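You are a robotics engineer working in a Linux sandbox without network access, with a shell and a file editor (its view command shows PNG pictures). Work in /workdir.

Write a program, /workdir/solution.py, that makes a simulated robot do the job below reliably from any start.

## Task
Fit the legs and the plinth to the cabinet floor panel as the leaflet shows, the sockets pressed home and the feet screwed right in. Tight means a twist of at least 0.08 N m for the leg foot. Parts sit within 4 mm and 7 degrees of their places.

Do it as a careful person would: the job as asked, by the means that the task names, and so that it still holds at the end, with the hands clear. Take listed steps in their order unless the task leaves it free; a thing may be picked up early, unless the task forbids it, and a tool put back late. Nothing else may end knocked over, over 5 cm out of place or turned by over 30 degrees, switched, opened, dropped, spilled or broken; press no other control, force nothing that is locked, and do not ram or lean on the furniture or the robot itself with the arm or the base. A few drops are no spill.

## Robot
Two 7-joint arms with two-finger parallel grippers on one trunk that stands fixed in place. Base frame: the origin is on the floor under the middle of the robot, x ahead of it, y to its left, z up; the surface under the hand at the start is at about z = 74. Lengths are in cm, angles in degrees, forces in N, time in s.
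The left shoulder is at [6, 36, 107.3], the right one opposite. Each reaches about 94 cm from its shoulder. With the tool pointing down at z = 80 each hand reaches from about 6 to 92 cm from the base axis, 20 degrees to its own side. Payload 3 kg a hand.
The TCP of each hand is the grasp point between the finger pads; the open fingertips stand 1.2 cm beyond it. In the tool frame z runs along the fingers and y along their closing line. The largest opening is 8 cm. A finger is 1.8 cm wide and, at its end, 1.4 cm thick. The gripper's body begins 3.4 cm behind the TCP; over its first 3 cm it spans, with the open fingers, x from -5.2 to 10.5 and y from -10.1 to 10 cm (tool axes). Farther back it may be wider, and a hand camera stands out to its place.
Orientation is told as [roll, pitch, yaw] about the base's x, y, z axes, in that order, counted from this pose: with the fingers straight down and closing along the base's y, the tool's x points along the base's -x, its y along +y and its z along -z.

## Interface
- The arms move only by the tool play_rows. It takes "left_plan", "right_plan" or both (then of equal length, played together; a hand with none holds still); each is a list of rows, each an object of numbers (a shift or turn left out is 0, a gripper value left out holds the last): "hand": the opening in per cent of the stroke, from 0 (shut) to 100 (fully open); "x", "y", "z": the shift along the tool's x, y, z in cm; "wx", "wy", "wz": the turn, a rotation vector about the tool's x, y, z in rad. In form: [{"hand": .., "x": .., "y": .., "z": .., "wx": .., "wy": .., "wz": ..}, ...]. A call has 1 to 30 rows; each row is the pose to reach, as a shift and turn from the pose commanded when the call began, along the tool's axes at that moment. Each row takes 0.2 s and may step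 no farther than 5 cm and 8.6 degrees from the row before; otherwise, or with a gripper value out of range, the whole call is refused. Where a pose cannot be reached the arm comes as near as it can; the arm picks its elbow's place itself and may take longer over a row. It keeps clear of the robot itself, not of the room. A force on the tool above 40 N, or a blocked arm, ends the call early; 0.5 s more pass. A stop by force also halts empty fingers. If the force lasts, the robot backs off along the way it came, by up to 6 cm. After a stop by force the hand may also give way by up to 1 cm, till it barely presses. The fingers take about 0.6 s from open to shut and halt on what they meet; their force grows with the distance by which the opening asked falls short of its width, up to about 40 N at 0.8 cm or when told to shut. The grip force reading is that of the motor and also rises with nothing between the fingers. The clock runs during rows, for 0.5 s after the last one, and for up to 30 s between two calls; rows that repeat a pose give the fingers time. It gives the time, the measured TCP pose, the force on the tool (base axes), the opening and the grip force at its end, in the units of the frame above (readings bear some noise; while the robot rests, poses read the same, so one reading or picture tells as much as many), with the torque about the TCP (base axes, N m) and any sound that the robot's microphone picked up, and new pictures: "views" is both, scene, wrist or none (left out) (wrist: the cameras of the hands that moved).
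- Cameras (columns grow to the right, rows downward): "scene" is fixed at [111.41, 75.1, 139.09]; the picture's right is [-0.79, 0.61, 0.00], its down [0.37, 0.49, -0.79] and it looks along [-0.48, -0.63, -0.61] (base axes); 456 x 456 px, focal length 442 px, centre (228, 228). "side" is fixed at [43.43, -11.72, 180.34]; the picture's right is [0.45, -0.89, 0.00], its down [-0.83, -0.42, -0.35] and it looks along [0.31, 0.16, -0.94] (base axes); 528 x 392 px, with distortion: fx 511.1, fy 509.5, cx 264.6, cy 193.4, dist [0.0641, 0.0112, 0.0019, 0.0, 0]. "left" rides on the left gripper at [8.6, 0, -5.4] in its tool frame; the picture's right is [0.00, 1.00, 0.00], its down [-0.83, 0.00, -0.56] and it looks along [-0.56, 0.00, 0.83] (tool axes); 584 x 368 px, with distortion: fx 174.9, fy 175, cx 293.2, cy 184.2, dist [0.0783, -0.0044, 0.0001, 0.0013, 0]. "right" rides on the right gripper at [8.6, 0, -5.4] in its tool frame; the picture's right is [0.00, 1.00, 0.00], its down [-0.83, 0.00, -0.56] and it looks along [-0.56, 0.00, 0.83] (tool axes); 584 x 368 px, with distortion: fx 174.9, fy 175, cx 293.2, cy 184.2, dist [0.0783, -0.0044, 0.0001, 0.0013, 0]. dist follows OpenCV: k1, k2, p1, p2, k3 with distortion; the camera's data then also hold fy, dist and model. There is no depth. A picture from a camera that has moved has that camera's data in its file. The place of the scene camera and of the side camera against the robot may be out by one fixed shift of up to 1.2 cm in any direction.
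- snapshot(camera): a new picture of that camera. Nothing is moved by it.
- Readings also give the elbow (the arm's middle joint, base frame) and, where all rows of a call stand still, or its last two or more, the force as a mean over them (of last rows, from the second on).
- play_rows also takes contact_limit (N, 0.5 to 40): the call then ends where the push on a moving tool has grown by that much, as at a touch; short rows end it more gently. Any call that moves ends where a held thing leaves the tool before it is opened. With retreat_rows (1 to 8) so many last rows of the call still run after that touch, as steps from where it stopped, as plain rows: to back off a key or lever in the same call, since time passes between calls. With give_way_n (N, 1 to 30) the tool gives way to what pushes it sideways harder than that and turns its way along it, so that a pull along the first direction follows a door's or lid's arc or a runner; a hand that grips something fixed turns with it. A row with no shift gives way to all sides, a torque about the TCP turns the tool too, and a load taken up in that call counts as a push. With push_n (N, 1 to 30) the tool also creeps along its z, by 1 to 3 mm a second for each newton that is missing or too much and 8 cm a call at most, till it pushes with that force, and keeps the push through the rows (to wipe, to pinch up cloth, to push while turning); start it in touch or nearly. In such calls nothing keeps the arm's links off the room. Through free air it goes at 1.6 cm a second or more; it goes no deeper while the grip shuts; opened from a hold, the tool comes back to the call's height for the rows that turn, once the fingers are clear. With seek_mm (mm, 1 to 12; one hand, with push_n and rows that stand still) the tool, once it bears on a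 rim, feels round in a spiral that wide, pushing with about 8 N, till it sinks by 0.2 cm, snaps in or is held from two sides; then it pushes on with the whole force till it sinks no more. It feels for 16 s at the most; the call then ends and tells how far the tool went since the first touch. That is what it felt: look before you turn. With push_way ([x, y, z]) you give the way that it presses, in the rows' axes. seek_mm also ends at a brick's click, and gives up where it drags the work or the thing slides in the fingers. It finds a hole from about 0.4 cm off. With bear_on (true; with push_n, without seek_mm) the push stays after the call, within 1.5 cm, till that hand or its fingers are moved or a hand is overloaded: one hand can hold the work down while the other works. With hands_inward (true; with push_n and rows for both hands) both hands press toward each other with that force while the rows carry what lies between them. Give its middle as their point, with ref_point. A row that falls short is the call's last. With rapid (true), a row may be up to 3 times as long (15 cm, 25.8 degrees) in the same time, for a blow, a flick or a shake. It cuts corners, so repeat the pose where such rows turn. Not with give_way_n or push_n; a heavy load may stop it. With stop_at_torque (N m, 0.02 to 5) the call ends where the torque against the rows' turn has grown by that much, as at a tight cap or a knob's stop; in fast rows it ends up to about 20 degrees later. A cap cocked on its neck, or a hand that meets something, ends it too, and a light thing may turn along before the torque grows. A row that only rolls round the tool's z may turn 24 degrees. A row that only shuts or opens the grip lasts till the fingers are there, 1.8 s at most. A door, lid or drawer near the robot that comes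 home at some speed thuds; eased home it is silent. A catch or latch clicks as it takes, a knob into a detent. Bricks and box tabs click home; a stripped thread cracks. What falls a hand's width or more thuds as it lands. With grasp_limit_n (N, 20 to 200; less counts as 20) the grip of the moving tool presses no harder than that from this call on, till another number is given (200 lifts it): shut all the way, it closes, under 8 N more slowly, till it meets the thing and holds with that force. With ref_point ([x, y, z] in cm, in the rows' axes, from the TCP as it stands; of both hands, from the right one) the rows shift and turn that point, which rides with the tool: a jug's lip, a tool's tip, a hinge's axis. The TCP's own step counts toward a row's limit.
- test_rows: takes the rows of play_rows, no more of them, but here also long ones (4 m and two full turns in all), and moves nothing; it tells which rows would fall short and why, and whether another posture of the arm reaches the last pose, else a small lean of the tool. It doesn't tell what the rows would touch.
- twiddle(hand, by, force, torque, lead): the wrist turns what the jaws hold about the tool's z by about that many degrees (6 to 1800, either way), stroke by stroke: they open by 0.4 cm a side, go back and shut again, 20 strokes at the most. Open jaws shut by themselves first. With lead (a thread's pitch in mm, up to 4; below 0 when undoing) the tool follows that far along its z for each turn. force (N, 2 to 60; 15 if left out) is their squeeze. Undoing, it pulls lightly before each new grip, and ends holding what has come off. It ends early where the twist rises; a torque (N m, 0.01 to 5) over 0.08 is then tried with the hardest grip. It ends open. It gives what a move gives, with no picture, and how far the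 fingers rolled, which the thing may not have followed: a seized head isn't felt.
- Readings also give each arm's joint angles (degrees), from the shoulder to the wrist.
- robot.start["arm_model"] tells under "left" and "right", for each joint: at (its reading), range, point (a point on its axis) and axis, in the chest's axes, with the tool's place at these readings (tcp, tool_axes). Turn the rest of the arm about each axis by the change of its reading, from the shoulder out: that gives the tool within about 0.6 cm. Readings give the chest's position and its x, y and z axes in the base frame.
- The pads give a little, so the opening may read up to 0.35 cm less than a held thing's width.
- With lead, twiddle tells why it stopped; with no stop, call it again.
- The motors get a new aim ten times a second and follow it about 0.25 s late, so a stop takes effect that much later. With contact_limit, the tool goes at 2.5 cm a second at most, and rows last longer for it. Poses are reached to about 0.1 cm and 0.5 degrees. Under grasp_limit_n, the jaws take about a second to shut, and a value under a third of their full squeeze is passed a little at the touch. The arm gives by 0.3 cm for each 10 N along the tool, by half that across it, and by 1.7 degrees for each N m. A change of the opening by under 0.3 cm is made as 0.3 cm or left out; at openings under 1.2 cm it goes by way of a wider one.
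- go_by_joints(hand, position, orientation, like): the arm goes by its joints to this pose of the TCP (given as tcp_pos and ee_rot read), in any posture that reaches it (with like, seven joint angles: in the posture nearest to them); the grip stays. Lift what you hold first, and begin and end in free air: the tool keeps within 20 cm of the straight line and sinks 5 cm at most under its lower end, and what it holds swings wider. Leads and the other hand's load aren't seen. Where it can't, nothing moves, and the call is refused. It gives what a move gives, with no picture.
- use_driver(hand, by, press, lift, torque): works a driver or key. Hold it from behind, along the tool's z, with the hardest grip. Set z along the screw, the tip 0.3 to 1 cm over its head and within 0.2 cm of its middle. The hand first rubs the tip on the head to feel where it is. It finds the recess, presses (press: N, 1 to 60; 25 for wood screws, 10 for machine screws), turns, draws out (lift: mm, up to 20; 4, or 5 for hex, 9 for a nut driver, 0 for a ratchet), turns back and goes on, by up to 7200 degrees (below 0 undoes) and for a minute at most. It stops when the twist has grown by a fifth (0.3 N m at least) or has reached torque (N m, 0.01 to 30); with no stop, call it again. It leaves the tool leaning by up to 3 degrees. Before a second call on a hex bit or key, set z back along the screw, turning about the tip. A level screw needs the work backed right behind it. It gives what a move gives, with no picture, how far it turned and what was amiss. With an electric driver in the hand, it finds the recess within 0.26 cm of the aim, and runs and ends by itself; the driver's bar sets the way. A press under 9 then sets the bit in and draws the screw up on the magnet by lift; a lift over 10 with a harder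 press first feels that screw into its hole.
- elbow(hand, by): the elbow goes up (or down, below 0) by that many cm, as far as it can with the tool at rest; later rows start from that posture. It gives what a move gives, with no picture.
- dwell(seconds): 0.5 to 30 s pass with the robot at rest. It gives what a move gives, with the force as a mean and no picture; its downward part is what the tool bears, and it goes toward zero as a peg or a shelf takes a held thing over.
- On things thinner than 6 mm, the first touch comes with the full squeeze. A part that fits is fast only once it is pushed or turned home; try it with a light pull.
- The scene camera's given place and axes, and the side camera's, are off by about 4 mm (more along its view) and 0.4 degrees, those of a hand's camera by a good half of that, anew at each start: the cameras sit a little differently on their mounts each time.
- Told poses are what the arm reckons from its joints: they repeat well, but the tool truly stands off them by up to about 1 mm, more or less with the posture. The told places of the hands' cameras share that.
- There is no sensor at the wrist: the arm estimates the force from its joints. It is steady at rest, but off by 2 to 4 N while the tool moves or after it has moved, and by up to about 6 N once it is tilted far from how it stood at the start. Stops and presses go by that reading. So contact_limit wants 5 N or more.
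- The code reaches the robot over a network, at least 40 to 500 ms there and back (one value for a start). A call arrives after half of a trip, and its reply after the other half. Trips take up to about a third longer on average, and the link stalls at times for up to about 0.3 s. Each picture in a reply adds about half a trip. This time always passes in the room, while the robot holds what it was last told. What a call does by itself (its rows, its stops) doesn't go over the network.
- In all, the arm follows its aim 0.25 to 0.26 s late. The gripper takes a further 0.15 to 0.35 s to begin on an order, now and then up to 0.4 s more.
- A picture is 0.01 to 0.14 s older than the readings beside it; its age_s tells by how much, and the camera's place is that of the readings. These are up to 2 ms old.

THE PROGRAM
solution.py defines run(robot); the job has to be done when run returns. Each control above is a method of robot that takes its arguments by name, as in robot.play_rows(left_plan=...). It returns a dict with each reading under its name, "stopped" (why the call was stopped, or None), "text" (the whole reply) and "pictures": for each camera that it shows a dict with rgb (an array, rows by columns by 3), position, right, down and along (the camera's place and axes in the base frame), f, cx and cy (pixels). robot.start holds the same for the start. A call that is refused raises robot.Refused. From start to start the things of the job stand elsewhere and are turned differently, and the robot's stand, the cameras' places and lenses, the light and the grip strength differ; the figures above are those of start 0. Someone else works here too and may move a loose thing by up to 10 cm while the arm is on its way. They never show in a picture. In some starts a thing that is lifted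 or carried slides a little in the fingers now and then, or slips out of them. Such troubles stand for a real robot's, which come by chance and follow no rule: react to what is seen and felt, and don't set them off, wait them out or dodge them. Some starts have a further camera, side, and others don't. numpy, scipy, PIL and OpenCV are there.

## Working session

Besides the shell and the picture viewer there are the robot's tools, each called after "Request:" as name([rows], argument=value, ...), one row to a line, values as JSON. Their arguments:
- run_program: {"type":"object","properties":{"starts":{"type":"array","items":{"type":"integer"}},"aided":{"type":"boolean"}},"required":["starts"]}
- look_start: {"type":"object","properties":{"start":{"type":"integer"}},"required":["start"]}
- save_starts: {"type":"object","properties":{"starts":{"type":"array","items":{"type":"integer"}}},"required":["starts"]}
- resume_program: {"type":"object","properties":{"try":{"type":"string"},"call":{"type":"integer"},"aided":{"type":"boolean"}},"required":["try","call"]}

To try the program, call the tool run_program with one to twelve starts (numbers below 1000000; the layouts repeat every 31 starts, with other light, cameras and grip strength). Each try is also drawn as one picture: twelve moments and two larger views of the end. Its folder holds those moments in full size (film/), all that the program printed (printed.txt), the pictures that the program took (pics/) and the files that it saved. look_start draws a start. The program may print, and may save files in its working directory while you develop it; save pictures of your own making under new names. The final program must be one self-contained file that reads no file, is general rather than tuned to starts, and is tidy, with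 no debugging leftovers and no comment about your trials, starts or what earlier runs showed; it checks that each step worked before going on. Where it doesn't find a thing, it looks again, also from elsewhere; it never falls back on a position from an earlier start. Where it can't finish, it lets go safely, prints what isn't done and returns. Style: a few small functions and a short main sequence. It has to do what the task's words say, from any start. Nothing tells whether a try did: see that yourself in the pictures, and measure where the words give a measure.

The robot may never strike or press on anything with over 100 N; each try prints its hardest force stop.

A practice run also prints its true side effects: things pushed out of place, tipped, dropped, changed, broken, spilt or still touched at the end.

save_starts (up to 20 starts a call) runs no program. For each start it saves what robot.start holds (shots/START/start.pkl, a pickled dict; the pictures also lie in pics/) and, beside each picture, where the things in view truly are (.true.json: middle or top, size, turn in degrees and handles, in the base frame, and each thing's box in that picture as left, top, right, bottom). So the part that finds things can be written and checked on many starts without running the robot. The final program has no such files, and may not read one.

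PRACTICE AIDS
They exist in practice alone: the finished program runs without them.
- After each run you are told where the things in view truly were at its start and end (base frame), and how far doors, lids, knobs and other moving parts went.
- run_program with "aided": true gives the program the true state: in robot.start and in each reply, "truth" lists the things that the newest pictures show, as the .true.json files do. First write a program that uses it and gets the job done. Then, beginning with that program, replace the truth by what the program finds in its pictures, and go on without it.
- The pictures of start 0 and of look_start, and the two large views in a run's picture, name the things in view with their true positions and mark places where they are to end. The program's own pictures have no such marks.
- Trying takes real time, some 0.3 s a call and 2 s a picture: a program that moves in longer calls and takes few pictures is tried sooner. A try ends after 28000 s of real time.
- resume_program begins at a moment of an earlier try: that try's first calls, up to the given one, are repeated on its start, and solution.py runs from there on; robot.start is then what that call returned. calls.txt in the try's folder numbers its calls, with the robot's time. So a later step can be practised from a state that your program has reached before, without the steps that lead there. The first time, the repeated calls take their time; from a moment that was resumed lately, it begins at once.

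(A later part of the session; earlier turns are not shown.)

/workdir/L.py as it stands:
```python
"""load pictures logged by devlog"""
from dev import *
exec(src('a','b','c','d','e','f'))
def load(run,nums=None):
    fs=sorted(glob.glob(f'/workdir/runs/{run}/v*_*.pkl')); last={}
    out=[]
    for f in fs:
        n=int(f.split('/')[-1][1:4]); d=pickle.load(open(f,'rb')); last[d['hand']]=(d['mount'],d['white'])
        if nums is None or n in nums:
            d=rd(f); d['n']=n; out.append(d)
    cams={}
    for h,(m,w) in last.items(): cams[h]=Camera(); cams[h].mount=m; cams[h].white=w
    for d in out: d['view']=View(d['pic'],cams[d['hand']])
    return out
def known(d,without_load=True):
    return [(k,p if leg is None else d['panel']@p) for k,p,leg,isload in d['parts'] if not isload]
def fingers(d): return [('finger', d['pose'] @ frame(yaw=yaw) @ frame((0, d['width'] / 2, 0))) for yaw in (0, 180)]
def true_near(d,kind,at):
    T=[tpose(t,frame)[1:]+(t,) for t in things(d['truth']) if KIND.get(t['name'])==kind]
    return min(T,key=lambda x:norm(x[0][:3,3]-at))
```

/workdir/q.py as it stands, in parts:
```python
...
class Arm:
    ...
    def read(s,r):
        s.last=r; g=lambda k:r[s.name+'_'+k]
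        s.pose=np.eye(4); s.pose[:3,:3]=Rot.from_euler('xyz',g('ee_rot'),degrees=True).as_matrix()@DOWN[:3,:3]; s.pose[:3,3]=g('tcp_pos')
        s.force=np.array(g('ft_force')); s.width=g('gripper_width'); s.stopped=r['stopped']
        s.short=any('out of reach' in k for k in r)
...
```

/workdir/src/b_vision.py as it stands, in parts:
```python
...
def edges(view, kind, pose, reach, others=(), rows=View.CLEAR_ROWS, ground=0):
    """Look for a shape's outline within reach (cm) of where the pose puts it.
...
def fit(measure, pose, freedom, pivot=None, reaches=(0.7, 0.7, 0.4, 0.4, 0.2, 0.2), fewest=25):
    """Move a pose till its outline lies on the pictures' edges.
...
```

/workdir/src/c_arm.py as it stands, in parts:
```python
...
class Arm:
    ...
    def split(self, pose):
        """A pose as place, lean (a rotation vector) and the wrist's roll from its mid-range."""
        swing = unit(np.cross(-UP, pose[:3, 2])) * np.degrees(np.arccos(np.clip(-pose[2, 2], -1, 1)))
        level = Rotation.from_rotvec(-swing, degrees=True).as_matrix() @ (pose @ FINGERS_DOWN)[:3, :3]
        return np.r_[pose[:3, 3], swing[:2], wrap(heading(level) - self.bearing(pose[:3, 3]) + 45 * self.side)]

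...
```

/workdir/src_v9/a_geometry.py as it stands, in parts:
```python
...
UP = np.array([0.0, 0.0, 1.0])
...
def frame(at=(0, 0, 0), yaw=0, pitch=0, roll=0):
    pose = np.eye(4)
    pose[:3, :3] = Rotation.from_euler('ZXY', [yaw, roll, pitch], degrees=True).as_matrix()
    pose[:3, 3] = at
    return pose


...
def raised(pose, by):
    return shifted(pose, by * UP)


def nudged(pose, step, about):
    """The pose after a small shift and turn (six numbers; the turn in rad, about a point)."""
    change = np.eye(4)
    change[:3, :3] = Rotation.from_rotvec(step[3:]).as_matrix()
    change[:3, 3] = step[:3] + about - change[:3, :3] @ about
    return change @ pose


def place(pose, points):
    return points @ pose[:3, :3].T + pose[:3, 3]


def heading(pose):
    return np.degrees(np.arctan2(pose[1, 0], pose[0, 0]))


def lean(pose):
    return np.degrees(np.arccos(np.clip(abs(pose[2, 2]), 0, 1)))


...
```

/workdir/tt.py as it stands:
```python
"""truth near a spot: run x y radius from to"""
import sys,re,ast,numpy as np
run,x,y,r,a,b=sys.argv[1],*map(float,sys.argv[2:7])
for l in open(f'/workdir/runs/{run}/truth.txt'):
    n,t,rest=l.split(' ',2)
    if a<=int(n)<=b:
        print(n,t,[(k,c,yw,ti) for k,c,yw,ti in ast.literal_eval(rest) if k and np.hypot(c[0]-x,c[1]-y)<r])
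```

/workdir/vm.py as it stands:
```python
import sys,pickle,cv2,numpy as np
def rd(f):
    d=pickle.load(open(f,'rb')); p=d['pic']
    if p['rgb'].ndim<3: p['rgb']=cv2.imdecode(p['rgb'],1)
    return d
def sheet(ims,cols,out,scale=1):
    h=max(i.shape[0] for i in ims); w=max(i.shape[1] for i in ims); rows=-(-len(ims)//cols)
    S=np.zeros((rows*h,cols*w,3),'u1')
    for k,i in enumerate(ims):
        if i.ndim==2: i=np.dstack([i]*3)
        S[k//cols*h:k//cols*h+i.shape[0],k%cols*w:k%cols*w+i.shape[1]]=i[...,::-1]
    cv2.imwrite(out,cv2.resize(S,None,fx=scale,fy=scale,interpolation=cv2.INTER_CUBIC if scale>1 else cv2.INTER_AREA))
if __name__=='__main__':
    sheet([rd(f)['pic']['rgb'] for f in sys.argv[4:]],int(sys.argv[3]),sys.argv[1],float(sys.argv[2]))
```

Request:
run_program(starts=[522,523,524,525,526,527], aided=true)

```text
start 522: the program ran to its end; ended at 1329 s after 516 calls; force stops 0; side effects: none; picture: runs/047_start522/film.png
truly, at the start (base frame, cm): cabinet floor panel middle [72.6, 19.0, 74.9], turned -91.0 degrees; leg tube middle [84.2, -0.8, 80.2], turned -92.0 degrees; leg tube middle [84.0, -6.8, 80.2], turned -92.0 degrees; leg tube middle [83.7, -12.8, 80.2], turned -92.0 degrees; leg tube middle [83.5, -18.8, 80.2], turned -92.0 degrees; plinth clip middle [79.0, 49.0, 77.1], turned -101.0 degrees; plinth clip middle [77.3, 40.2, 77.1], turned -101.0 degrees; plinth middle [73.2, 57.4, 83.6], turned -11.0 degrees; leg socket middle [62.5, 52.3, 77.1], turned -101.0 degrees; leg foot middle [65.6, -4.0, 76.1], turned -92.0 degrees; leg socket middle [60.7, 43.5, 77.1], turned -101.0 degrees; leg foot middle [65.2, -14.0, 76.1], turned -92.0 degrees; leg socket middle [70.3, 50.7, 77.1], turned -101.0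 degrees; leg foot middle [74.6, -4.4, 76.1], turned -92.0 degrees; leg socket middle [68.6, 41.9, 77.1], turned -101.0 degrees; leg foot middle [74.2, -14.4, 76.1], turned -92.0 degrees
truly, at the end (base frame, cm): cabinet floor panel middle [71.1, 20.1, 74.9], turned -95.0 degrees; leg tube middle [60.6, 12.2, 82.0], turned -98.0 degrees; leg tube middle [62.2, 29.7, 82.0], turned -98.0 degrees; leg tube middle [77.7, 10.6, 82.0], turned -95.0 degrees; leg tube middle [79.3, 28.1, 82.0], turned -95.0 degrees; plinth clip middle [80.1, 28.0, 79.1], turned -96.0 degrees; plinth clip middle [78.5, 10.5, 79.1], turned -96.0 degrees; plinth middle [82.7, 18.8, 83.1], turned -95.0 degrees; leg socket middle [79.4, 28.1, 76.5], turned -95.0 degrees; leg foot middle [77.7, 10.6, 87.4], turned -84.0 degrees; leg socket middle [60.6, 12.2, 76.6], turned -95.0 degrees; leg foot middle [79.3, 28.1, 87.4], turned -54.0 degrees; leg socket middle [77.7, 10.6, 76.6], turned 85.0 degrees; leg foot middle [62.2, 29.7, 87.4], turned -78.0 degrees; leg socket middle [62.2, 29.7, 76.6], turned -95.0 degrees; leg foot middle [60.6, 12.2, 87.4], turned -81.0 degrees
The legs and the plinth are fitted.

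start 523: the program ran to its end; ended at 1261 s after 493 calls; force stops 0; side effects: none; picture: runs/047_start523/film.png
truly, at the start (base frame, cm): cabinet floor panel middle [71.1, 7.0, 74.9], turned -89.0 degrees; leg tube middle [84.5, -11.3, 80.2], turned -89.0 degrees; leg tube middle [84.6, -17.3, 80.2], turned -89.0 degrees; leg tube middle [84.6, -23.3, 80.2], turned -89.0 degrees; leg tube middle [84.7, -29.3, 80.2], turned -89.0 degrees; plinth clip middle [81.9, 37.4, 77.1], turned -92.0 degrees; plinth clip middle [81.6, 28.4, 77.1], turned -92.0 degrees; plinth middle [74.7, 44.7, 83.6], turned -2.0 degrees; leg socket middle [65.0, 38.0, 77.1], turned -92.0 degrees; leg foot middle [66.1, -15.5, 76.1], turned -89.0 degrees; leg socket middle [64.7, 29.0, 77.1], turned -92.0 degrees; leg foot middle [66.2, -25.5, 76.1], turned -89.0 degrees; leg socket middle [73.0, 37.7, 77.1], turned -92.0 degrees; leg foot middle [75.1, -15.4, 76.1], turned -89.0 degrees; leg socket middle [72.7, 28.7, 77.1], turned -92.0 degrees; leg foot middle [75.2, -25.4, 76.1], turned -89.0 degrees
truly, at the end (base frame, cm): cabinet floor panel middle [66.9, 7.5, 74.9], turned -88.0 degrees; leg tube middle [57.5, -1.6, 82.0], turned -90.0 degrees; leg tube middle [57.0, 15.9, 82.0], turned -89.0 degrees; leg tube middle [74.7, -1.1, 82.0], turned -90.0 degrees; leg tube middle [74.1, 16.5, 82.0], turned -90.0 degrees; plinth clip middle [74.9, 16.5, 79.1], turned -88.0 degrees; plinth clip middle [75.5, -1.1, 79.1], turned -89.0 degrees; plinth middle [78.7, 7.8, 83.0], turned -88.0 degrees; leg socket middle [74.2, 16.5, 76.6], turned -88.0 degrees; leg foot middle [74.1, 16.5, 87.4], turned -59.0 degrees; leg socket middle [57.5, -1.6, 76.6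], turned -88.0 degrees; leg foot middle [57.0, 15.9, 87.4], turned -59.0 degrees; leg socket middle [74.7, -1.1, 76.5], turned 92.0 degrees; leg foot middle [57.5, -1.6, 87.4], turned -105.0 degrees; leg socket middle [57.0, 16.0, 76.6], turned -88.0 degrees; leg foot middle [74.7, -1.1, 87.4], turned -73.0 degrees
The legs and the plinth are fitted.

start 524: the program ran to its end; ended at 1346 s after 479 calls; force stops 0; side effects: none; picture: runs/047_start524/film.png
truly, at the start (base frame, cm): cabinet floor panel middle [74.0, 8.0, 74.9], turned -90.0 degrees; leg tube middle [83.2, -11.3, 80.2], turned -93.0 degrees; leg tube middle [82.8, -17.3, 80.2], turned -93.0 degrees; leg tube middle [82.5, -23.3, 80.2], turned -93.0 degrees; leg tube middle [82.1, -29.3, 80.2], turned -93.0 degrees; plinth clip middle [80.1, 37.8, 77.1], turned -99.0 degrees; plinth clip middle [78.7, 29.0, 77.1], turned -99.0 degrees; plinth middle [74.0, 46.0, 83.6], turned -9.0 degrees; leg socket middle [63.5, 40.5, 77.1], turned -99.0 degrees; leg foot middle [64.5, -14.3, 76.1], turned -93.0 degrees; leg socket middle [62.1, 31.6, 77.1], turned -99.0 degrees; leg foot middle [71.7, -34.7, 75.8], turned -14.0 degrees; leg socket middle [71.4, 39.2, 77.1], turned -99.0 degrees; leg foot middle [73.5, -14.8, 76.1], turned -93.0 degrees; leg socket middle [70.0, 30.4, 77.1], turned -99.0 degrees; leg foot middle [72.9, -24.8, 76.1], turned -93.0 degrees
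truly, at the end (base frame, cm): cabinet floor panel middle [67.7, 8.4, 74.9], turned -89.0 degrees; leg tube middle [58.2, -0.6, 82.0], turned -91.0 degrees; leg tube middle [75.0, 17.3, 82.0], turned -89.0 degrees; leg tube middle [75.4, -0.3, 82.0], turned -89.0 degrees; leg tube middle [57.9, 17.0, 82.0], turned -31.0 degrees; plinth clip middle [75.8, 17.3, 79.1], turned -89.0 degrees; plinth clip middle [76.2, -0.3, 79.1], turned -89.0 degrees; plinth middle [79.5, 8.5, 83.1], turned -89.0 degrees; leg socket middle [75.1, 17.3, 76.5], turned -89.0 degrees; leg foot middle [75.0, 17.3, 87.4], turned -63.0 degrees; leg socket middle [58.2, -0.6, 76.6], turned -89.0 degrees; leg foot middle [58.2, -0.6, 87.4], turned -67.0 degrees; leg socket middle [75.4, -0.3, 76.5], turned 91.0 degrees; leg foot middle [75.4, -0.3, 87.4], turned -77.0 degrees; leg socket middle [57.9, 17.0, 76.6], turned -89.0 degrees; leg foot middle [57.9, 17.0, 87.4], turned -52.0 degrees
The legs and the plinth are fitted.

start 525: the program ran to its end; ended at 1208 s after 459 calls; force stops 0; side effects: none; picture: runs/047_start525/film.png
truly, at the start (base frame, cm): cabinet floor panel middle [72.4, 15.2, 74.9], turned -99.0 degrees; leg tube middle [84.8, -6.7, 80.2], turned -90.0 degrees; leg tube middle [84.7, -12.7, 80.2], turned -90.0 degrees; leg tube middle [84.7, -18.7, 80.2], turned -90.0 degrees; leg tube middle [84.6, -24.7, 80.2], turned -90.0 degrees; plinth clip middle [84.0, 47.2, 77.1], turned -89.0 degrees; plinth clip middle [84.1, 38.2, 77.1], turned -89.0 degrees; plinth middle [76.6, 54.2, 83.6], turned 1.0 degrees; leg socket middle [67.2, 47.1, 77.1], turned -89.0 degrees; leg foot middle [66.3, -10.5, 76.1], turned -90.0 degrees; leg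 socket middle [67.2, 38.1, 77.1], turned -89.0 degrees; leg foot middle [64.8, -28.7, 75.8], turned -17.0 degrees; leg socket middle [75.2, 47.1, 77.1], turned -89.0 degrees; leg foot middle [75.3, -10.6, 76.1], turned -90.0 degrees; leg socket middle [75.2, 38.1, 77.1], turned -89.0 degrees; leg foot middle [75.2, -20.6, 76.1], turned -90.0 degrees
truly, at the end (base frame, cm): cabinet floor panel middle [68.9, 15.6, 74.9], turned -98.0 degrees; leg tube middle [58.0, 8.3, 82.0], turned -41.0 degrees; leg tube middle [75.0, 5.8, 82.0], turned -100.0 degrees; leg tube middle [60.6, 25.7, 82.0], turned -40.0 degrees; leg tube middle [77.6, 23.2, 82.0], turned -100.0 degrees; plinth clip middle [78.4, 23.2, 79.1], turned -97.0 degrees; plinth clip middle [75.9, 5.7, 79.1], turned -98.0 degrees; plinth middle [80.6, 14.0, 83.0], turned -99.0 degrees; leg socket middle [77.6, 23.2, 76.5], turned -98.0 degrees; leg foot middle [77.6, 23.2, 87.4], turned -70.0 degrees; leg socket middle [58.0, 8.3, 76.6], turned -98.0 degrees; leg foot middle [58.1, 8.3, 87.4], turned -54.0 degrees; leg socket middle [75.1, 5.8, 76.5], turned 82.0 degrees; leg foot middle [75.0, 5.8, 87.4], turned -71.0 degrees; leg socket middle [60.6, 25.7, 76.5], turned -98.0 degrees; leg foot middle [60.6, 25.7, 87.4], turned -61.0 degrees
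The legs and the plinth are fitted.

start 526: the program ran to its end; ended at 3035 s after 1303 calls; force stops 0; side effects: ul foot1 on the floor; picture: runs/047_start526/film.png
truly, at the start (base frame, cm): cabinet floor panel middle [69.5, 9.1, 74.9], turned -90.0 degrees; leg tube middle [83.0, -11.5, 80.2], turned -90.0 degrees; leg tube middle [83.0, -17.5, 80.2], turned -90.0 degrees; leg tube middle [83.0, -23.5, 80.2], turned -90.0 degrees; leg tube middle [83.0, -29.5, 80.2], turned -90.0 degrees; plinth clip middle [76.6, 41.2, 77.1], turned -83.0 degrees; plinth clip middle [77.6, 32.3, 77.1], turned -83.0 degrees; plinth middle [68.4, 47.4, 83.6], turned 7.0 degrees; leg socket middle [59.8, 39.2, 77.1], turned -83.0 degrees; leg foot middle [64.5, -15.5, 76.1], turned -90.0 degrees; leg socket middle [60.9, 30.3, 77.1], turned -83.0 degrees; leg foot middle [64.4, -33.4, 75.8], turned -99.0 degrees; leg socket middle [67.8, 40.2, 77.1], turned -83.0 degrees; leg foot middle [73.5, -15.5, 76.1], turned -90.0 degrees; leg socket middle [68.8, 31.2, 77.1], turned -83.0 degrees; leg foot middle [73.5, -25.5, 76.1], turned -90.0 degrees
truly, at the end (base frame, cm): 
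Trouble: a foot does not sit in its place.
Trouble: a foot is not where it was.
Trouble: no foot was found that a hand can bring to its place.
Trouble: a foot is not where it was.
Trouble: a foot is not where it was.
Trouble: a foot lay badly.
Trouble: no foot was found that a hand can bring to its place.
Trouble: no foot was found that a hand can bring to its place.
Not done: 4 x foot, 1 x plinth.

start 527: the program ran to its end; ended at 1164 s after 458 calls; force stops 0; side effects: none; picture: runs/047_start527/film.png
truly, at the start (base frame, cm): cabinet floor panel middle [69.9, 10.8, 74.9], turned -86.0 degrees; leg tube middle [86.5, -13.9, 80.2], turned -100.0 degrees; leg tube middle [85.4, -19.8, 80.2], turned -100.0 degrees; leg tube middle [84.3, -25.7, 80.2], turned -100.0 degrees; leg tube middle [83.2, -31.6, 80.2], turned -100.0 degrees; plinth clip middle [81.3, 44.1, 77.1], turned -80.0 degrees; plinth clip middle [82.9, 35.3, 77.1], turned -80.0 degrees; plinth middle [72.7, 49.7, 83.6], turned 10.0 degrees; leg socket middle [64.7, 41.1, 77.1], turned -80.0 degrees; leg foot middle [67.5, -14.5, 76.1], turned -100.0 degrees; leg socket middle [66.3, 32.2, 77.1], turned -80.0 degrees; leg foot middle [68.9, -35.0, 75.8], turned -85.0 degrees; leg socket middle [72.5, 42.5, 77.1], turned -80.0 degrees; leg foot middle [76.4, -16.1, 76.1], turned -100.0 degrees; leg socket middle [74.2, 33.7, 77.1], turned -80.0 degrees; leg foot middle [65.7, -24.3, 76.1], turned -123.0 degrees
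truly, at the end (base frame, cm): cabinet floor panel middle [69.0, 11.1, 74.9], turned -86.0 degrees; leg tube middle [59.9, 1.7, 82.0], turned -85.0 degrees; leg tube middle [58.7, 19.2, 82.0], turned -89.0 degrees; leg tube middle [75.8, 20.4, 82.0], turned -86.0 degrees; leg tube middle [77.0, 2.8, 82.0], turned -86.0 degrees; plinth clip middle [76.6, 20.4, 79.1], turned -86.0 degrees; plinth clip middle [77.8, 2.9, 79.1], turned -86.0 degrees; plinth middle [80.7, 11.8, 83.0], turned -86.0 degrees; leg socket middle [75.9, 20.4, 76.5], turned -86.0 degrees; leg foot middle [75.8, 20.4, 87.4], turned -65.0 degrees; leg socket middle [59.9, 1.7, 76.6], turned -86.0 degrees; leg foot middle [59.9, 1.7, 87.4], turned -134.0 degrees; leg socket middle [77.1, 2.8, 76.6], turned 94.0 degrees; leg foot middle [77.0, 2.8, 87.4], turned -85.0 degrees; leg socket middle [58.7, 19.2, 76.5], turned -86.0 degrees; leg foot middle [58.7, 19.2, 87.4], turned -91.0 degrees
The legs and the plinth are fitted.
```

```bash
cd /workdir; ./lu.sh 047_start526; awk '/next_move foot/{f=1} f' runs/047_start526/log.txt | grep -v travel | sed -E 's/ +/ /g' | cut -c1-200 | awk '{print} /UPSET/{exit}' | tail -32
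```

```text
#83 slide_panel [-1.5 0. 0.]
#406 ! a foot does not sit in its place put_on
#447 search v115 m1 
#517 search v139 m0 foot[65.5 -3.6 76.4]L130
#543 TM right pick lean 20 grip 5.5 to [65.41 -41.85 75.17] over 60 lean 50
#548 ! a foot is not where it was sight
#578 search v160 m1 
#613 search v172 m0 foot[74.3 20.4 75.8]L117
#638 TM none
#638 ! no foot  turn_over
#669 search v192 m1 
#741 search v216 m0 foot[63.8 -3.8 76.5]L129
#766 TM right pick lean 20 grip 5.5 to [65.4 -41.77 75.11] over 59 lean 50
#771 ! a foot is not where it was sight
#803 search v237 m1 
#873 search v261 m0 foot[65.5 -4. 77.]L130
#899 TM left pick lean 20 grip 5.5 to [67.7 35.31 77.58] over 60 lean 50
#903 ! a foot is not where it was sight
#933 search v282 m1 
#1002 search v306 m0 foot[65. 24.3 77.4]L117
#1044 slide_panel [0.02 -4.25 0.]
#1074 search v329 m1 
#1172 ! no foot  turn_over
#1300 ! no foot  turn_over
675s #366 follow_panel v89 q0.96 err[-0.11 -0.06 0.01] yaw0.4 lean0.0/0
675s #366 sits v89 foot 1 q0.88 err[-0.16 -0.11 0.01] yaw-0.0 lean0.0/0
675s #366 inspect True foot 1 tube[74.8 0.8 82. ]y-149t0 clip[75.7 0.8 79.1]y-90t0 socket[74.8 0.8 76.6]y90t0 foot[74.9 0.9 89. ]y-74t0
675s #366 next_move foot [ 73.43 -25.46 74.37] -> leg 2 right tilt 0 cost 0.0
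679s #369 sight v90 moved 0.05 err[-0.09 -0. 0.02] yaw-0.0 lean0.0/0
682s #371 sight v91 moved 0.06 err[-0.03 0.01 0.02] yaw-0.0 lean0.0/0
689s #374 grip {} [73.49, -25.51, 77.81] F [1.8, -1.0, 1.5] w 5.26 
694s #377 check_load v92 foot q0.88 w5.26 err[-0.04 0.01 -0.04] yaw-0.0 lean0.3/0
694s #377 follow_panel v92 q0.89 err[-0.07 -0.1 0.01] yaw0.2 lean0.0/0
699s #380 sink h11.36 off[0.02 0.03]
702s #382 grip {} [57.54, 18.23, 90.44] F [0.2, -0.8, 0.2] w 6.66 
703s #384 follow_panel v93 q0.91 err[-0.09 -0.1 0.01] yaw0.2 lean0.0/0
703s #384 sits v93 foot 2 q0.84 err[-0.12 -0.03 0.01] yaw0.0 lean0.0/0
703s #384 inspect True foot 2 tube[57.6 18.3 82. ]y-30t0 socket[57.5 18.3 76.5]y-90t0 foot[57.6 18.3 89. ]y-48t0
703s #384 next_move foot [ 64.32 -33.39 74. ] -> leg 3 right tilt 14 cost 1.3
709s #387 sight v94 moved 0.07 err[-0.05 -0.05 -0.05] yaw0.0 lean0.0/5
712s #389 sight v95 moved 0.06 err[ 0.01 -0.08 -0.05] yaw0.0 lean0.0/5
719s #392 grip {} [64.39, -33.47, 77.58] F [0.8, -0.1, -0.1] w 5.26 
724s #395 check_load v96 foot q0.54 w5.26 err[-0.16 -0.11 0.06] yaw-0.0 lean0.3/5
724s #395 follow_panel v96 q0.87 err[-0.06 -0.08 0.01] yaw0.2 lean0.0/0
730s #398 go {'contact_limit': 8} [57.57, 0.68, 90.91] F [0.4, 0.1, 1.0] w 5.26 row 4 (right hand): dF; the commanded pose 
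731s #399 go {'contact_limit': 8} [57.63, 0.63, 90.92] F [0.1, 0.1, 1.1] w 5.26 row 2 (right hand): dF; the commanded pose 
731s #399 sink h11.65 off[ 0.03 -0.05]
732s #400 grip {} [57.62, 0.63, 90.91] F [0.3, 0.0, 0.0] w 6.66 
734s #401 go {} [57.59, 0.6, 95.87] F [1.2, -1.3, -1.4] w 6.66 {'heard': 'thud, thud'}
734s #402 follow_panel v97 q0.88 err[-0.08 -0.06 0.01] yaw0.2 lean0.0/0
734s #402 sits v97 foot 3 q0.17 err[-17.24 -0.2 0.01] yaw0.0 lean0.0/0
740s #406 follow_panel v99 q0.91 err[-0.11 -0.09 0. ] yaw0.3 lean0.0/0
740s #406 refind_panel err[-0.11 -0.09 0. ] yaw0.3 lean0.0/0
740s #406 sits v99 foot 3 q0.18 err[-17.27 -0.24 0. ] yaw0.0 lean0.0/0
740s #406 inspect False foot 3 
740s #406 UPSET a foot does not sit in its place put_on <- fit_parts <- fit_parts <- assemble
```

```bash
cd /workdir; python3 tt.py 047_start526 57.6 0.6 9 394 403 | cut -c1-260;  python3 tt.py 047_start526 64.4 -33.4 3 386 394 | cut -c1-200; python3 vm.py o.png 1.2 2 runs/047_start526/v09[4-9]*.pkl
```

```text
394 723.6 [('tube', [57.6, 0.7, 82.0], -91.0, 0), ('socket', [57.6, 0.7, 76.5], -90.0, 0), ('foot', [57.7, 0.9, 93.9], -148.0, 5)]
395 723.6 [('tube', [57.6, 0.7, 82.0], -91.0, 0), ('socket', [57.6, 0.7, 76.5], -90.0, 0), ('foot', [57.7, 0.9, 93.9], -147.0, 5)]
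396 725.5 [('tube', [57.6, 0.7, 82.0], -91.0, 0), ('socket', [57.6, 0.7, 76.5], -90.0, 0), ('foot', [57.7, 0.8, 92.6], -148.0, 5)]
397 727.6 [('tube', [57.6, 0.7, 82.0], -91.0, 0), ('socket', [57.6, 0.7, 76.5], -90.0, 0), ('foot', [57.8, 0.7, 90.1], -148.0, 5)]
398 729.5 [('tube', [57.7, 0.7, 82.0], -90.0, 1), ('socket', [57.6, 0.7, 76.5], -90.0, 0), ('foot', [57.7, 0.8, 89.2], -148.0, 5)]
399 730.8 [('tube', [57.7, 0.8, 82.0], -90.0, 1), ('socket', [57.6, 0.7, 76.5], -90.0, 0), ('foot', [57.8, 0.7, 89.2], -148.0, 5)]
400 732.4 [('tube', [57.6, 0.7, 82.0], -90.0, 0), ('socket', [57.6, 0.7, 76.6], -90.0, 0)]
386 709.0 [('foot', [64.4, -33.4, 75.8], -99.0, 5)]
387 709.0 [('foot', [64.4, -33.4, 75.8], -99.0, 5)]
388 711.7 [('foot', [64.4, -33.4, 75.8], -99.0, 5)]
389 711.7 [('foot', [64.4, -33.4, 75.8], -99.0, 5)]
390 713.4 [('foot', [64.4, -33.4, 75.8], -99.0, 5)]
391 716.4 [('foot', [64.4, -33.3, 75.8], -99.0, 5)]
392 718.6 [('foot', [64.4, -33.3, 75.8], -101.0, 5)]
393 720.4 [('foot', [64.4, -33.3, 79.0], -101.0, 5)]
394 723.6 []
```

View /workdir/o.png

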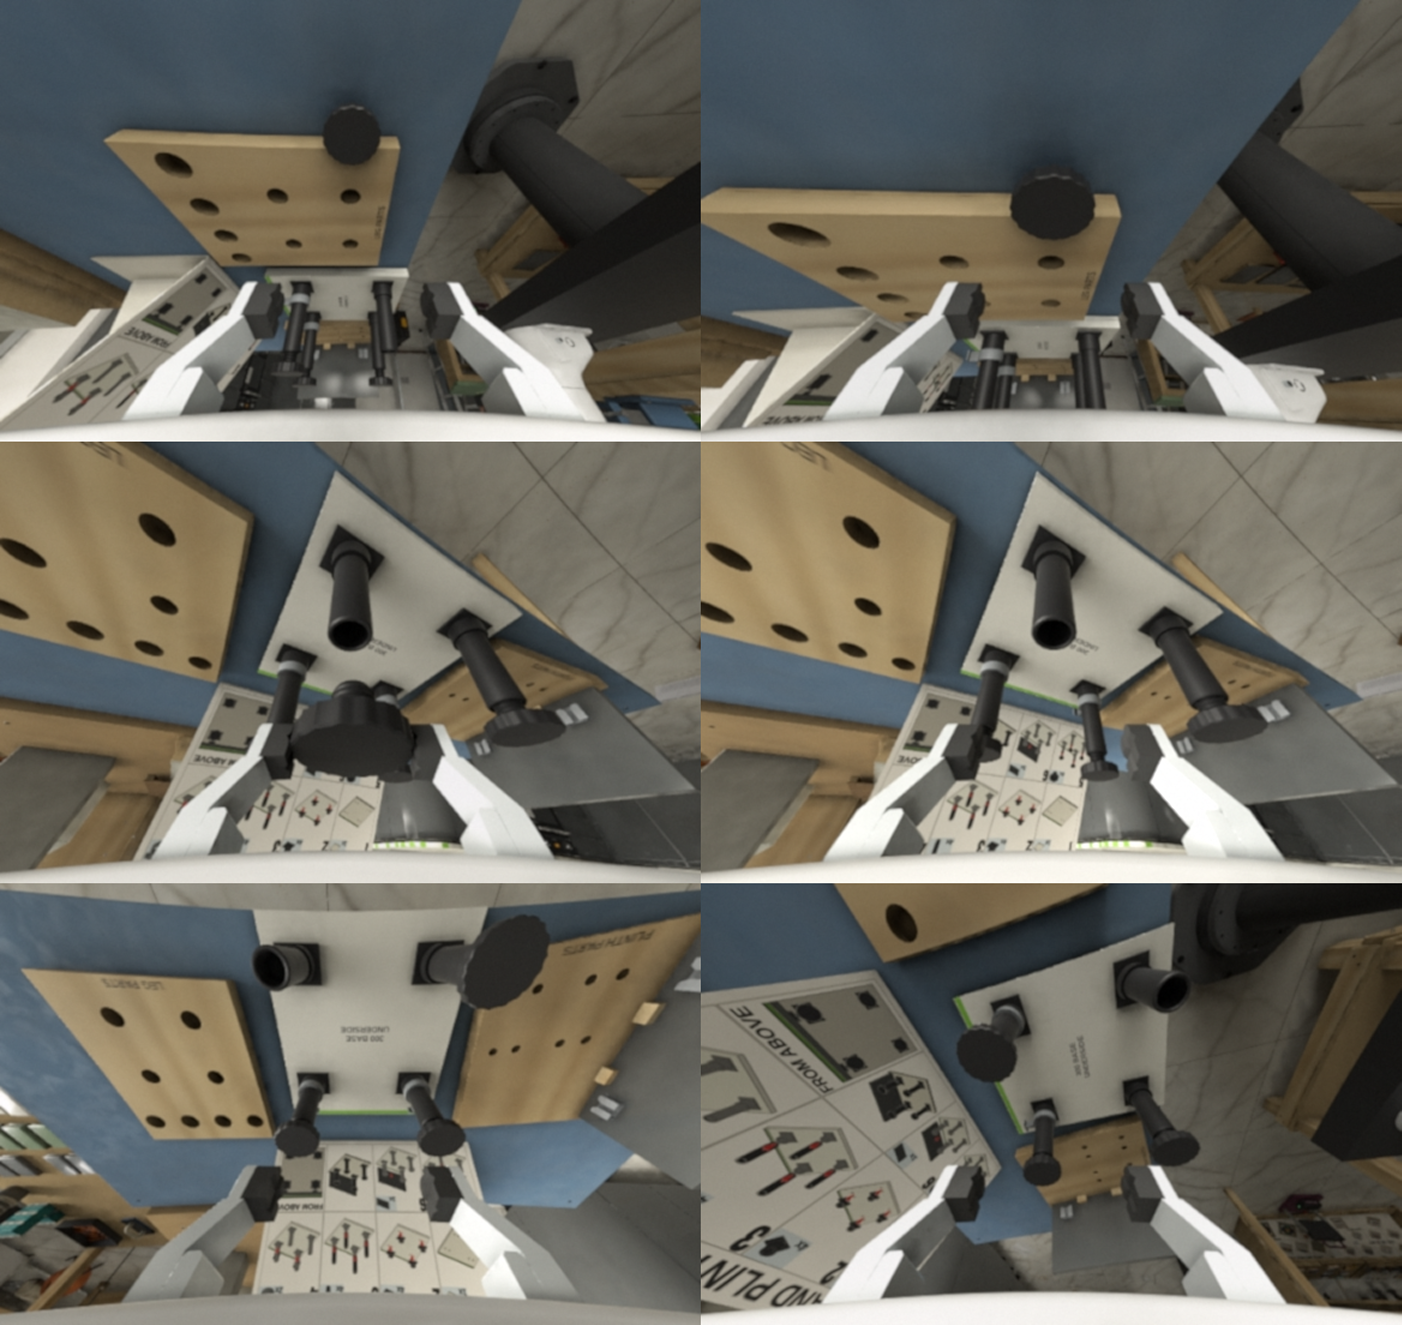

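```bash
cd /workdir; cat > h75.py <<'E'
"""all seatings of feet: height reached, lean in the jaws, outcome"""
import glob,re,numpy as np
R=[]
for f in sorted(glob.glob('runs/0[2-4]*/log.txt')):
    t=open(f).read()
    for m in re.finditer(r'next_move foot \[(.*?)\] -> leg (\d) (\w+) tilt (\d+)(.*?)(inspect (\w+) foot|UPSET)',t,re.S):
        b=m.group(5); cl=re.findall(r'check_load v(\d+) foot q([\d.]+) w[\d.]+ err\[(.*?)\] yaw\S+ lean([\d.]+)/(\d+)',b); hs=re.findall(r'(sink|feel_way) h([\d.]+)',b)
        if cl and hs: R.append((f[5:-8],int(cl[-1][0]),float(cl[-1][1]),np.array(cl[-1][2].split(),float),float(cl[-1][3]),int(cl[-1][4]),int(m.group(4)),[(a[0],float(h)) for a,h in hs],m.group(7),round(float(m.group(1).split()[2]),1)))
print(len(R))
h=np.array([r[7][0][1] for r in R]); print('first sink',np.percentile(h,[0,5,25,50,75,90,95,100]))
for r in R:
    if r[7][0][1]>11.5 or r[5]>=3 or r[8]!='True' or len(r[7])>1: print(*r)
import pickle; pickle.dump(R,open('h75.pkl','wb'))
print('q by true lean',{k:np.percentile([r[2] for r in R if r[5]==k],[0,10,50]).round(2).tolist()+[sum(r[5]==k for r in R)] for k in sorted({r[5] for r in R})})
E
python3 h75.py
```

```text
270
first sink [11.12 11.3  11.37 11.41 11.45 11.5  11.56 12.19]
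024_start13 80 0.45 [ 0.07 -0.23  0.13] 0.1 0 0 [('s', 11.54)] True 74.2
024_start19 112 0.64 [-0.05 -0.06 -0.07] 0.3 1 0 [('s', 11.79), ('f', 11.74), ('s', 11.37)] True 74.3
024_start3 81 0.62 [-0.02 -0.08 -0.12] 0.3 0 0 [('s', 11.77), ('f', 11.74), ('s', 11.32)] True 74.3
027_start314 116 0.6 [-0.05 -0.12  0.07] 0.3 1 28 [('s', 11.55)] True 74.9
027_start316 87 0.48 [-0.53 -0.32 -0.09] 0.2 5 14 [('s', 11.92), ('f', 11.84), ('s', 11.94), ('f', 11.35)] True 74.0
027_start321 82 0.76 [ 0.2   0.07 -0.16] 0.3 5 14 [('s', 11.34)] True 74.0
027_start325 82 0.8 [-0.04 -0.    0.12] 0.3 3 14 [('s', 11.45)] True 74.0
028_start328 101 0.45 [-0.04 -0.05 -0.13] 0.0 5 14 [('s', 11.8), ('f', 11.33)] True 74.0
028_start330 102 0.76 [ 0.35  0.12 -0.38] 0.1 5 14 [('s', 11.5)] True 74.0
029_start338 82 0.68 [ 0.   -0.13 -0.02] 0.0 5 28 [('s', 11.54)] True 74.9
031_start374 88 0.9 [-0.03 -0.02  0.12] 0.2 2 28 [('s', 11.56)] True 74.9
031_start381 76 0.8 [-0.05  0.09  0.12] 0.2 0 0 [('s', 11.55)] True 74.4
031_start381 88 0.46 [ 0.04 -0.03 -0.09] 0.3 5 14 [('s', 11.52)] True 74.0
031_start386 88 0.68 [ 0.05 -0.06  0.07] 0.2 3 14 [('s', 11.53)] True 74.0
031_start389 88 0.35 [-0.16 -0.04 -0.15] 0.3 5 14 [('s', 11.41)] True 74.0
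031_start395 120 0.95 [-0.12 -0.03  0.01] 0.3 3 28 [('s', 11.48)] True 74.9
034_start375 144 0.77 [-0.02  0.07  0.11] 0.2 1 28 [('s', 11.61)] True 74.9
034_start378 139 0.47 [-0.49 -0.35  0.2 ] 0.3 2 40 [('s', 12.19), ('f', 12.27), ('s', 12.11), ('f', 12.1), ('s', 12.2), ('f', 12.16)] None 76.7
034_start378 170 0.53 [-0.05 -0.2   0.15] 0.3 4 14 [('s', 12.09), ('f', 11.56)] True 74.0
034_start383 162 0.41 [-0.11 -0.07 -0.04] 0.2 5 14 [('s', 11.45)] True 74.0
035_start403 84 0.9 [-0.12 -0.    0.14] 0.0 4 28 [('s', 11.66)] True 74.9
035_start409 77 0.76 [-0.01  0.04 -0.04] 0.1 1 0 [('s', 12.01), ('f', 11.92), ('s', 11.4)] True 74.4
035_start409 89 0.35 [ 0.05 -0.11 -0.05] 0.1 4 14 [('s', 11.44)] True 74.0
035_start413 84 0.7 [ 0.02  0.04 -0.02] 0.3 3 0 [('s', 11.34)] True 74.0
038_start421 113 0.86 [ 0.12 -0.06 -0.01] 0.0 1 0 [('s', 11.53)] True 74.4
038_start421 117 0.9 [ 0.1  -0.04  0.06] 0.3 0 0 [('s', 11.51)] False 74.4
038_start421 143 0.25 [-0.05 -0.05 -0.12] 0.3 5 14 [('s', 11.41)] True 74.0
038_start424 130 0.96 [ 0.07  0.03 -0.13] 0.6 1 0 [('s', 12.07), ('f', 11.46)] False 74.4
038_start432 96 0.54 [-0.05  0.02  0.03] 0.4 5 14 [('s', 11.47)] True 74.0
043_start500 88 0.52 [-0.17  0.    0.02] 0.8 6 0 [('s', 11.15)] False 87.2
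044_start506 96 0.99 [-0.12 -0.07  0.16] 0.3 0 28 [('s', 11.52)] True 74.9
044_start507 96 0.46 [ 0.05 -0.04 -0.08] 0.1 6 14 [('s', 11.81), ('f', 11.34)] True 74.0
044_start508 96 0.95 [-0.01 -0.03  0.06] 0.5 1 28 [('s', 11.52)] True 74.9
045_start510 98 0.86 [-0.06  0.01 -0.01] 0.4 4 0 [('s', 11.56)] True 74.0
045_start511 96 0.62 [-0.04  0.01 -0.01] 0.3 3 14 [('s', 11.38)] True 74.0
045_start513 97 0.58 [ 0.14 -0.06 -0.09] 0.3 5 0 [('s', 11.34)] True 74.0
045_start514 114 0.33 [-0.02 -0.15 -0.07] 0.3 5 14 [('s', 11.43)] True 74.0
046_start516 114 0.66 [-0.04 -0.04  0.06] 0.3 3 14 [('s', 11.49)] True 74.0
047_start524 96 0.91 [ 0.1  -0.16  0.06] 0.7 6 28 [('s', 11.63)] True 74.9
047_start525 96 0.52 [ 0.02  0.08 -0.03] 0.6 5 14 [('s', 11.46)] True 74.0
047_start526 96 0.54 [-0.16 -0.11  0.06] 0.3 5 14 [('s', 11.65)] False 74.0
q by true lean {0: [0.33, 0.62, 0.79, 156], 1: [0.45, 0.59, 0.77, 79], 2: [0.47, 0.49, 0.8, 8], 3: [0.62, 0.64, 0.69, 6], 4: [0.35, 0.4, 0.7, 4], 5: [0.25, 0.34, 0.5, 14], 6: [0.46, 0.47, 0.52, 3]}
```

```bash
cd /workdir; export OMP_NUM_THREADS=1; cat > h76.py <<'E'
"""lean of a held foot, measured in the line-up picture"""
from L import *
import multiprocessing as mp
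R=pickle.load(open('h75.pkl','rb')); R=[r for r in R if r[0]>'027' and r[0]!='043_start500']
def job(r):
    d=load(r[0],[r[1]])[0]; view=d['view']; before=d['pose']@d['held']; others=known(d)+fingers(d)
    T,t=true_near(d,'foot',before[:3,3])
    jaws=frame(d['pose'][:3,3],heading(d['pose']@frame(yaw=90))-90)
    def best(starts,freedom,reaches=(.4,.3,.2,.2),pen=0):
        def measure(at,reach): return [edges(view,'foot',at,reach,others,rows=330)]
        return max((fit(measure,s,freedom,jaws,reaches,fewest=12) for s in starts),key=lambda f:f[1]-.1*norm((before-f[0])[:3,3])-pen*lean(f[0]))
    play=(.06,.1,.15,.1,.7,.2)
    out=[]
    A=best([raised(before,-s) for s in (0,.6)],play)
    piv=before@frame(2.85*UP)
    tip=lambda a:nudged(before,np.r_[0,0,0,np.radians(a)*jaws[:3,1]],piv[:3,3])
    B=best([tip(a) for a in (-9,-6,-3,0,3,6,9)],(.1,.1,.15,.1,2,.2))
    C=best([tip(a) for a in (-6,0,6)],(.1,.1,.15,1,4,.2))
    for p,q in (A,B,C):
        own=jaws[:3,:3].T@p[:3,2]
        out.append((round(float(q),2),round(float(np.degrees(own[0])),1),round(float(np.degrees(own[1])),1),(jaws[:3,:3].T@(place(p,1.75*UP)-t['centre'])).round(2)))
    return r[0],r[1],r[6],t['tilt'],r[9],out
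with mp.Pool(2) as p: O=p.map(job,R,4)
pickle.dump(O,open('h76.pkl','wb'))
for o in O:
    if o[3]>=3: print(*o[:5],*[f'| {a} {b} {c} {e}' for a,b,c,e in o[5]])
for k in range(3):
    S=[o[5][k] for o in O if o[3]<=1]
    print(k,len(S),'q',np.percentile([s[0] for s in S],[0,10,50]),'lean',np.percentile([np.hypot(s[1],s[2]) for s in S],[50,90,97,100]),'xy',np.percentile([norm(s[3][:2]) for s in S],[50,90,100]),'z',np.percentile([abs(s[3][2]) for s in S],[50,90,100]))
E
time python3 h76.py
```

```text
027_start316 87 14 5 74.0 | 0.13 0.2 0.1 [-0.62  0.05 -0.1 ] | 0.4 -9.2 0.1 [-0.42  0.03 -0.01] | 0.36 -7.7 0.2 [-0.42  0.05  0.02]
027_start321 82 14 5 74.0 | 0.79 0.4 -0.0 [ 0.21 -0.01 -0.13] | 0.83 3.3 -0.0 [ 0.15 -0.02 -0.08] | 0.83 4.7 -0.1 [ 0.13 -0.02 -0.06]
027_start325 82 14 3 74.0 | 0.75 0.1 -0.2 [-0.03  0.    0.09] | 0.79 -0.7 -0.2 [0.   0.   0.08] | 0.85 -1.5 0.0 [ 0.03 -0.    0.07]
028_start328 101 14 5 74.0 | 0.33 -0.0 -0.0 [-0.05 -0.01 -0.01] | 0.79 -3.6 0.0 [ 0.04 -0.03  0.02] | 0.83 -2.8 0.2 [ 0.04 -0.04  0.02]
028_start330 102 14 5 74.0 | 0.33 0.1 0.1 [ 0.87 -0.09 -0.68] | 0.42 9.2 0.1 [ 0.69 -0.1  -0.07] | 0.42 7.3 0.1 [ 0.72 -0.09 -0.07]
029_start338 82 28 5 74.9 | 0.73 -0.0 -0.0 [-0.06 -0.08 -0.06] | 0.7 9.5 -0.0 [-0.29 -0.09  0.45] | 0.7 8.0 -0.0 [-0.27 -0.09  0.44]
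031_start381 88 14 5 74.0 | 0.46 -0.4 0.0 [ 0.02 -0.02 -0.01] | 0.71 -9.0 -0.0 [ 0.16 -0.02 -0.07] | 0.58 -6.5 -0.1 [ 0.13 -0.02 -0.01]
031_start386 88 14 3 74.0 | 0.58 -0.3 -0.1 [ 0.04 -0.04 -0.08] | 0.4 3.5 -0.1 [-0.08 -0.07  0.24] | 0.34 6.1 -0.1 [-0.12 -0.07  0.33]
031_start389 88 14 5 74.0 | 0.41 -0.4 0.1 [-0.15  0.01 -0.1 ] | 0.71 -3.4 0.1 [-0.08  0.   -0.06] | 0.63 -2.8 0.2 [-0.07  0.   -0.07]
031_start395 120 28 3 74.9 | 0.91 0.3 0.1 [-0.13  0.04  0.05] | 0.95 0.7 0.1 [-0.16  0.04  0.08] | 0.91 1.7 0.1 [-0.18  0.03  0.1 ]
034_start378 170 14 4 74.0 | 0.41 -0.3 0.0 [-0.15 -0.12  0.09] | 0.68 -3.3 0.0 [-0.06 -0.12  0.1 ] | 0.67 -2.0 0.0 [-0.07 -0.12  0.11]
034_start383 162 14 5 74.0 | 0.48 0.1 0.1 [-0.13 -0.02 -0.04] | 0.66 -3.3 0.1 [-0.06 -0.04  0.02] | 0.67 -4.4 0.3 [-0.05 -0.05  0.01]
035_start403 84 28 4 74.9 | 0.9 -0.0 0.0 [-0.1   0.06  0.14] | 0.89 3.1 0.0 [-0.16  0.07  0.19] | 0.86 1.1 0.1 [-0.15  0.06  0.17]
035_start409 89 14 4 74.0 | 0.35 0.0 -0.0 [-0.02 -0.1   0.02] | 0.73 -3.3 -0.0 [ 0.06 -0.07  0.05] | 0.77 -5.5 -0.1 [ 0.09 -0.09  0.01]
035_start413 84 0 3 74.0 | 0.7 0.2 -0.2 [ 0.05  0.02 -0.02] | 1.0 3.6 -0.2 [-0.01  0.03  0.06] | 1.0 3.3 -0.5 [-0.02  0.04  0.06]
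038_start421 143 14 5 74.0 | 0.25 -0.0 -0.3 [-0.06  0.01 -0.03] | 0.72 -3.6 -0.3 [0.04 0.01 0.06] | 0.74 -6.8 -0.4 [0.09 0.01 0.01]
038_start432 96 14 5 74.0 | 0.54 -0.4 0.1 [-0.03  0.04  0.03] | 0.81 -3.3 0.1 [0.02 0.05 0.01] | 0.85 -2.5 0.1 [0.03 0.05 0.01]
044_start507 96 14 6 74.0 | 0.46 -0.2 -0.1 [ 0.02 -0.07 -0.02] | 0.75 -5.7 -0.1 [ 0.16 -0.1  -0.04] | 0.81 -3.1 0.2 [ 0.12 -0.1   0.  ]
045_start510 98 0 4 74.0 | 0.86 -0.4 -0.0 [-0.05  0.04 -0.01] | 0.9 -3.1 -0.0 [ 0.01  0.03 -0.04] | 0.9 -2.5 -0.2 [ 0.    0.03 -0.04]
045_start511 96 14 3 74.0 | 0.62 -0.3 -0.1 [-0.02  0.03 -0.01] | 0.81 -2.4 -0.1 [ 0.01  0.04 -0.01] | 0.8 -2.7 -0.1 [-0.01  0.05  0.  ]
045_start513 97 0 5 74.0 | 0.58 -0.3 -0.0 [ 0.08 -0.13 -0.09] | 0.58 -0.4 -0.0 [ 0.08 -0.12 -0.09] | 0.58 -0.8 -0.2 [ 0.09 -0.12 -0.09]
045_start514 114 14 5 74.0 | 0.33 -0.3 0.2 [-0.09 -0.07  0.  ] | 0.74 -3.6 0.2 [-0.02 -0.04  0.03] | 0.63 -5.6 0.1 [ 0.   -0.04  0.01]
046_start516 114 14 3 74.0 | 0.66 -0.1 0.3 [-0.05 -0.01  0.06] | 0.74 -0.8 0.3 [-0.02 -0.01  0.06] | 0.74 -1.3 0.5 [-0.   -0.02  0.05]
047_start524 96 28 6 74.9 | 0.91 0.4 0.5 [ 0.01 -0.19  0.06] | 0.79 7.1 0.5 [-0.17 -0.21  0.57] | 0.79 8.4 0.6 [-0.2  -0.21  0.58]
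047_start525 96 14 5 74.0 | 0.52 -0.6 -0.0 [ 0.06  0.05 -0.03] | 0.88 -3.4 -0.0 [ 0.1   0.05 -0.  ] | 0.88 -3.9 -0.1 [0.09 0.06 0.01]
047_start526 96 14 5 74.0 | 0.54 -0.0 0.3 [-0.19 -0.02  0.06] | 0.76 -0.8 0.3 [-0.15 -0.01  0.07] | 0.82 -1.8 0.1 [-0.11  0.01  0.07]
0 214 q [0.45 0.6  0.8 ] lean [0.22 0.42 0.51 0.71] xy [0.08 0.14 0.25] z [0.03 0.09 0.23]
1 214 q [0.16 0.7  0.89] lean [2.01 2.7  3.26 8.8 ] xy [0.09 0.14 0.28] z [0.05 0.11 0.76]
2 214 q [0.14 0.67 0.87] lean [1.3  2.98 4.25 7.4 ] xy [0.08 0.15 0.32] z [0.04 0.11 0.78]
real	0m22.534s
user	0m12.971s
sys	0m2.529s
```

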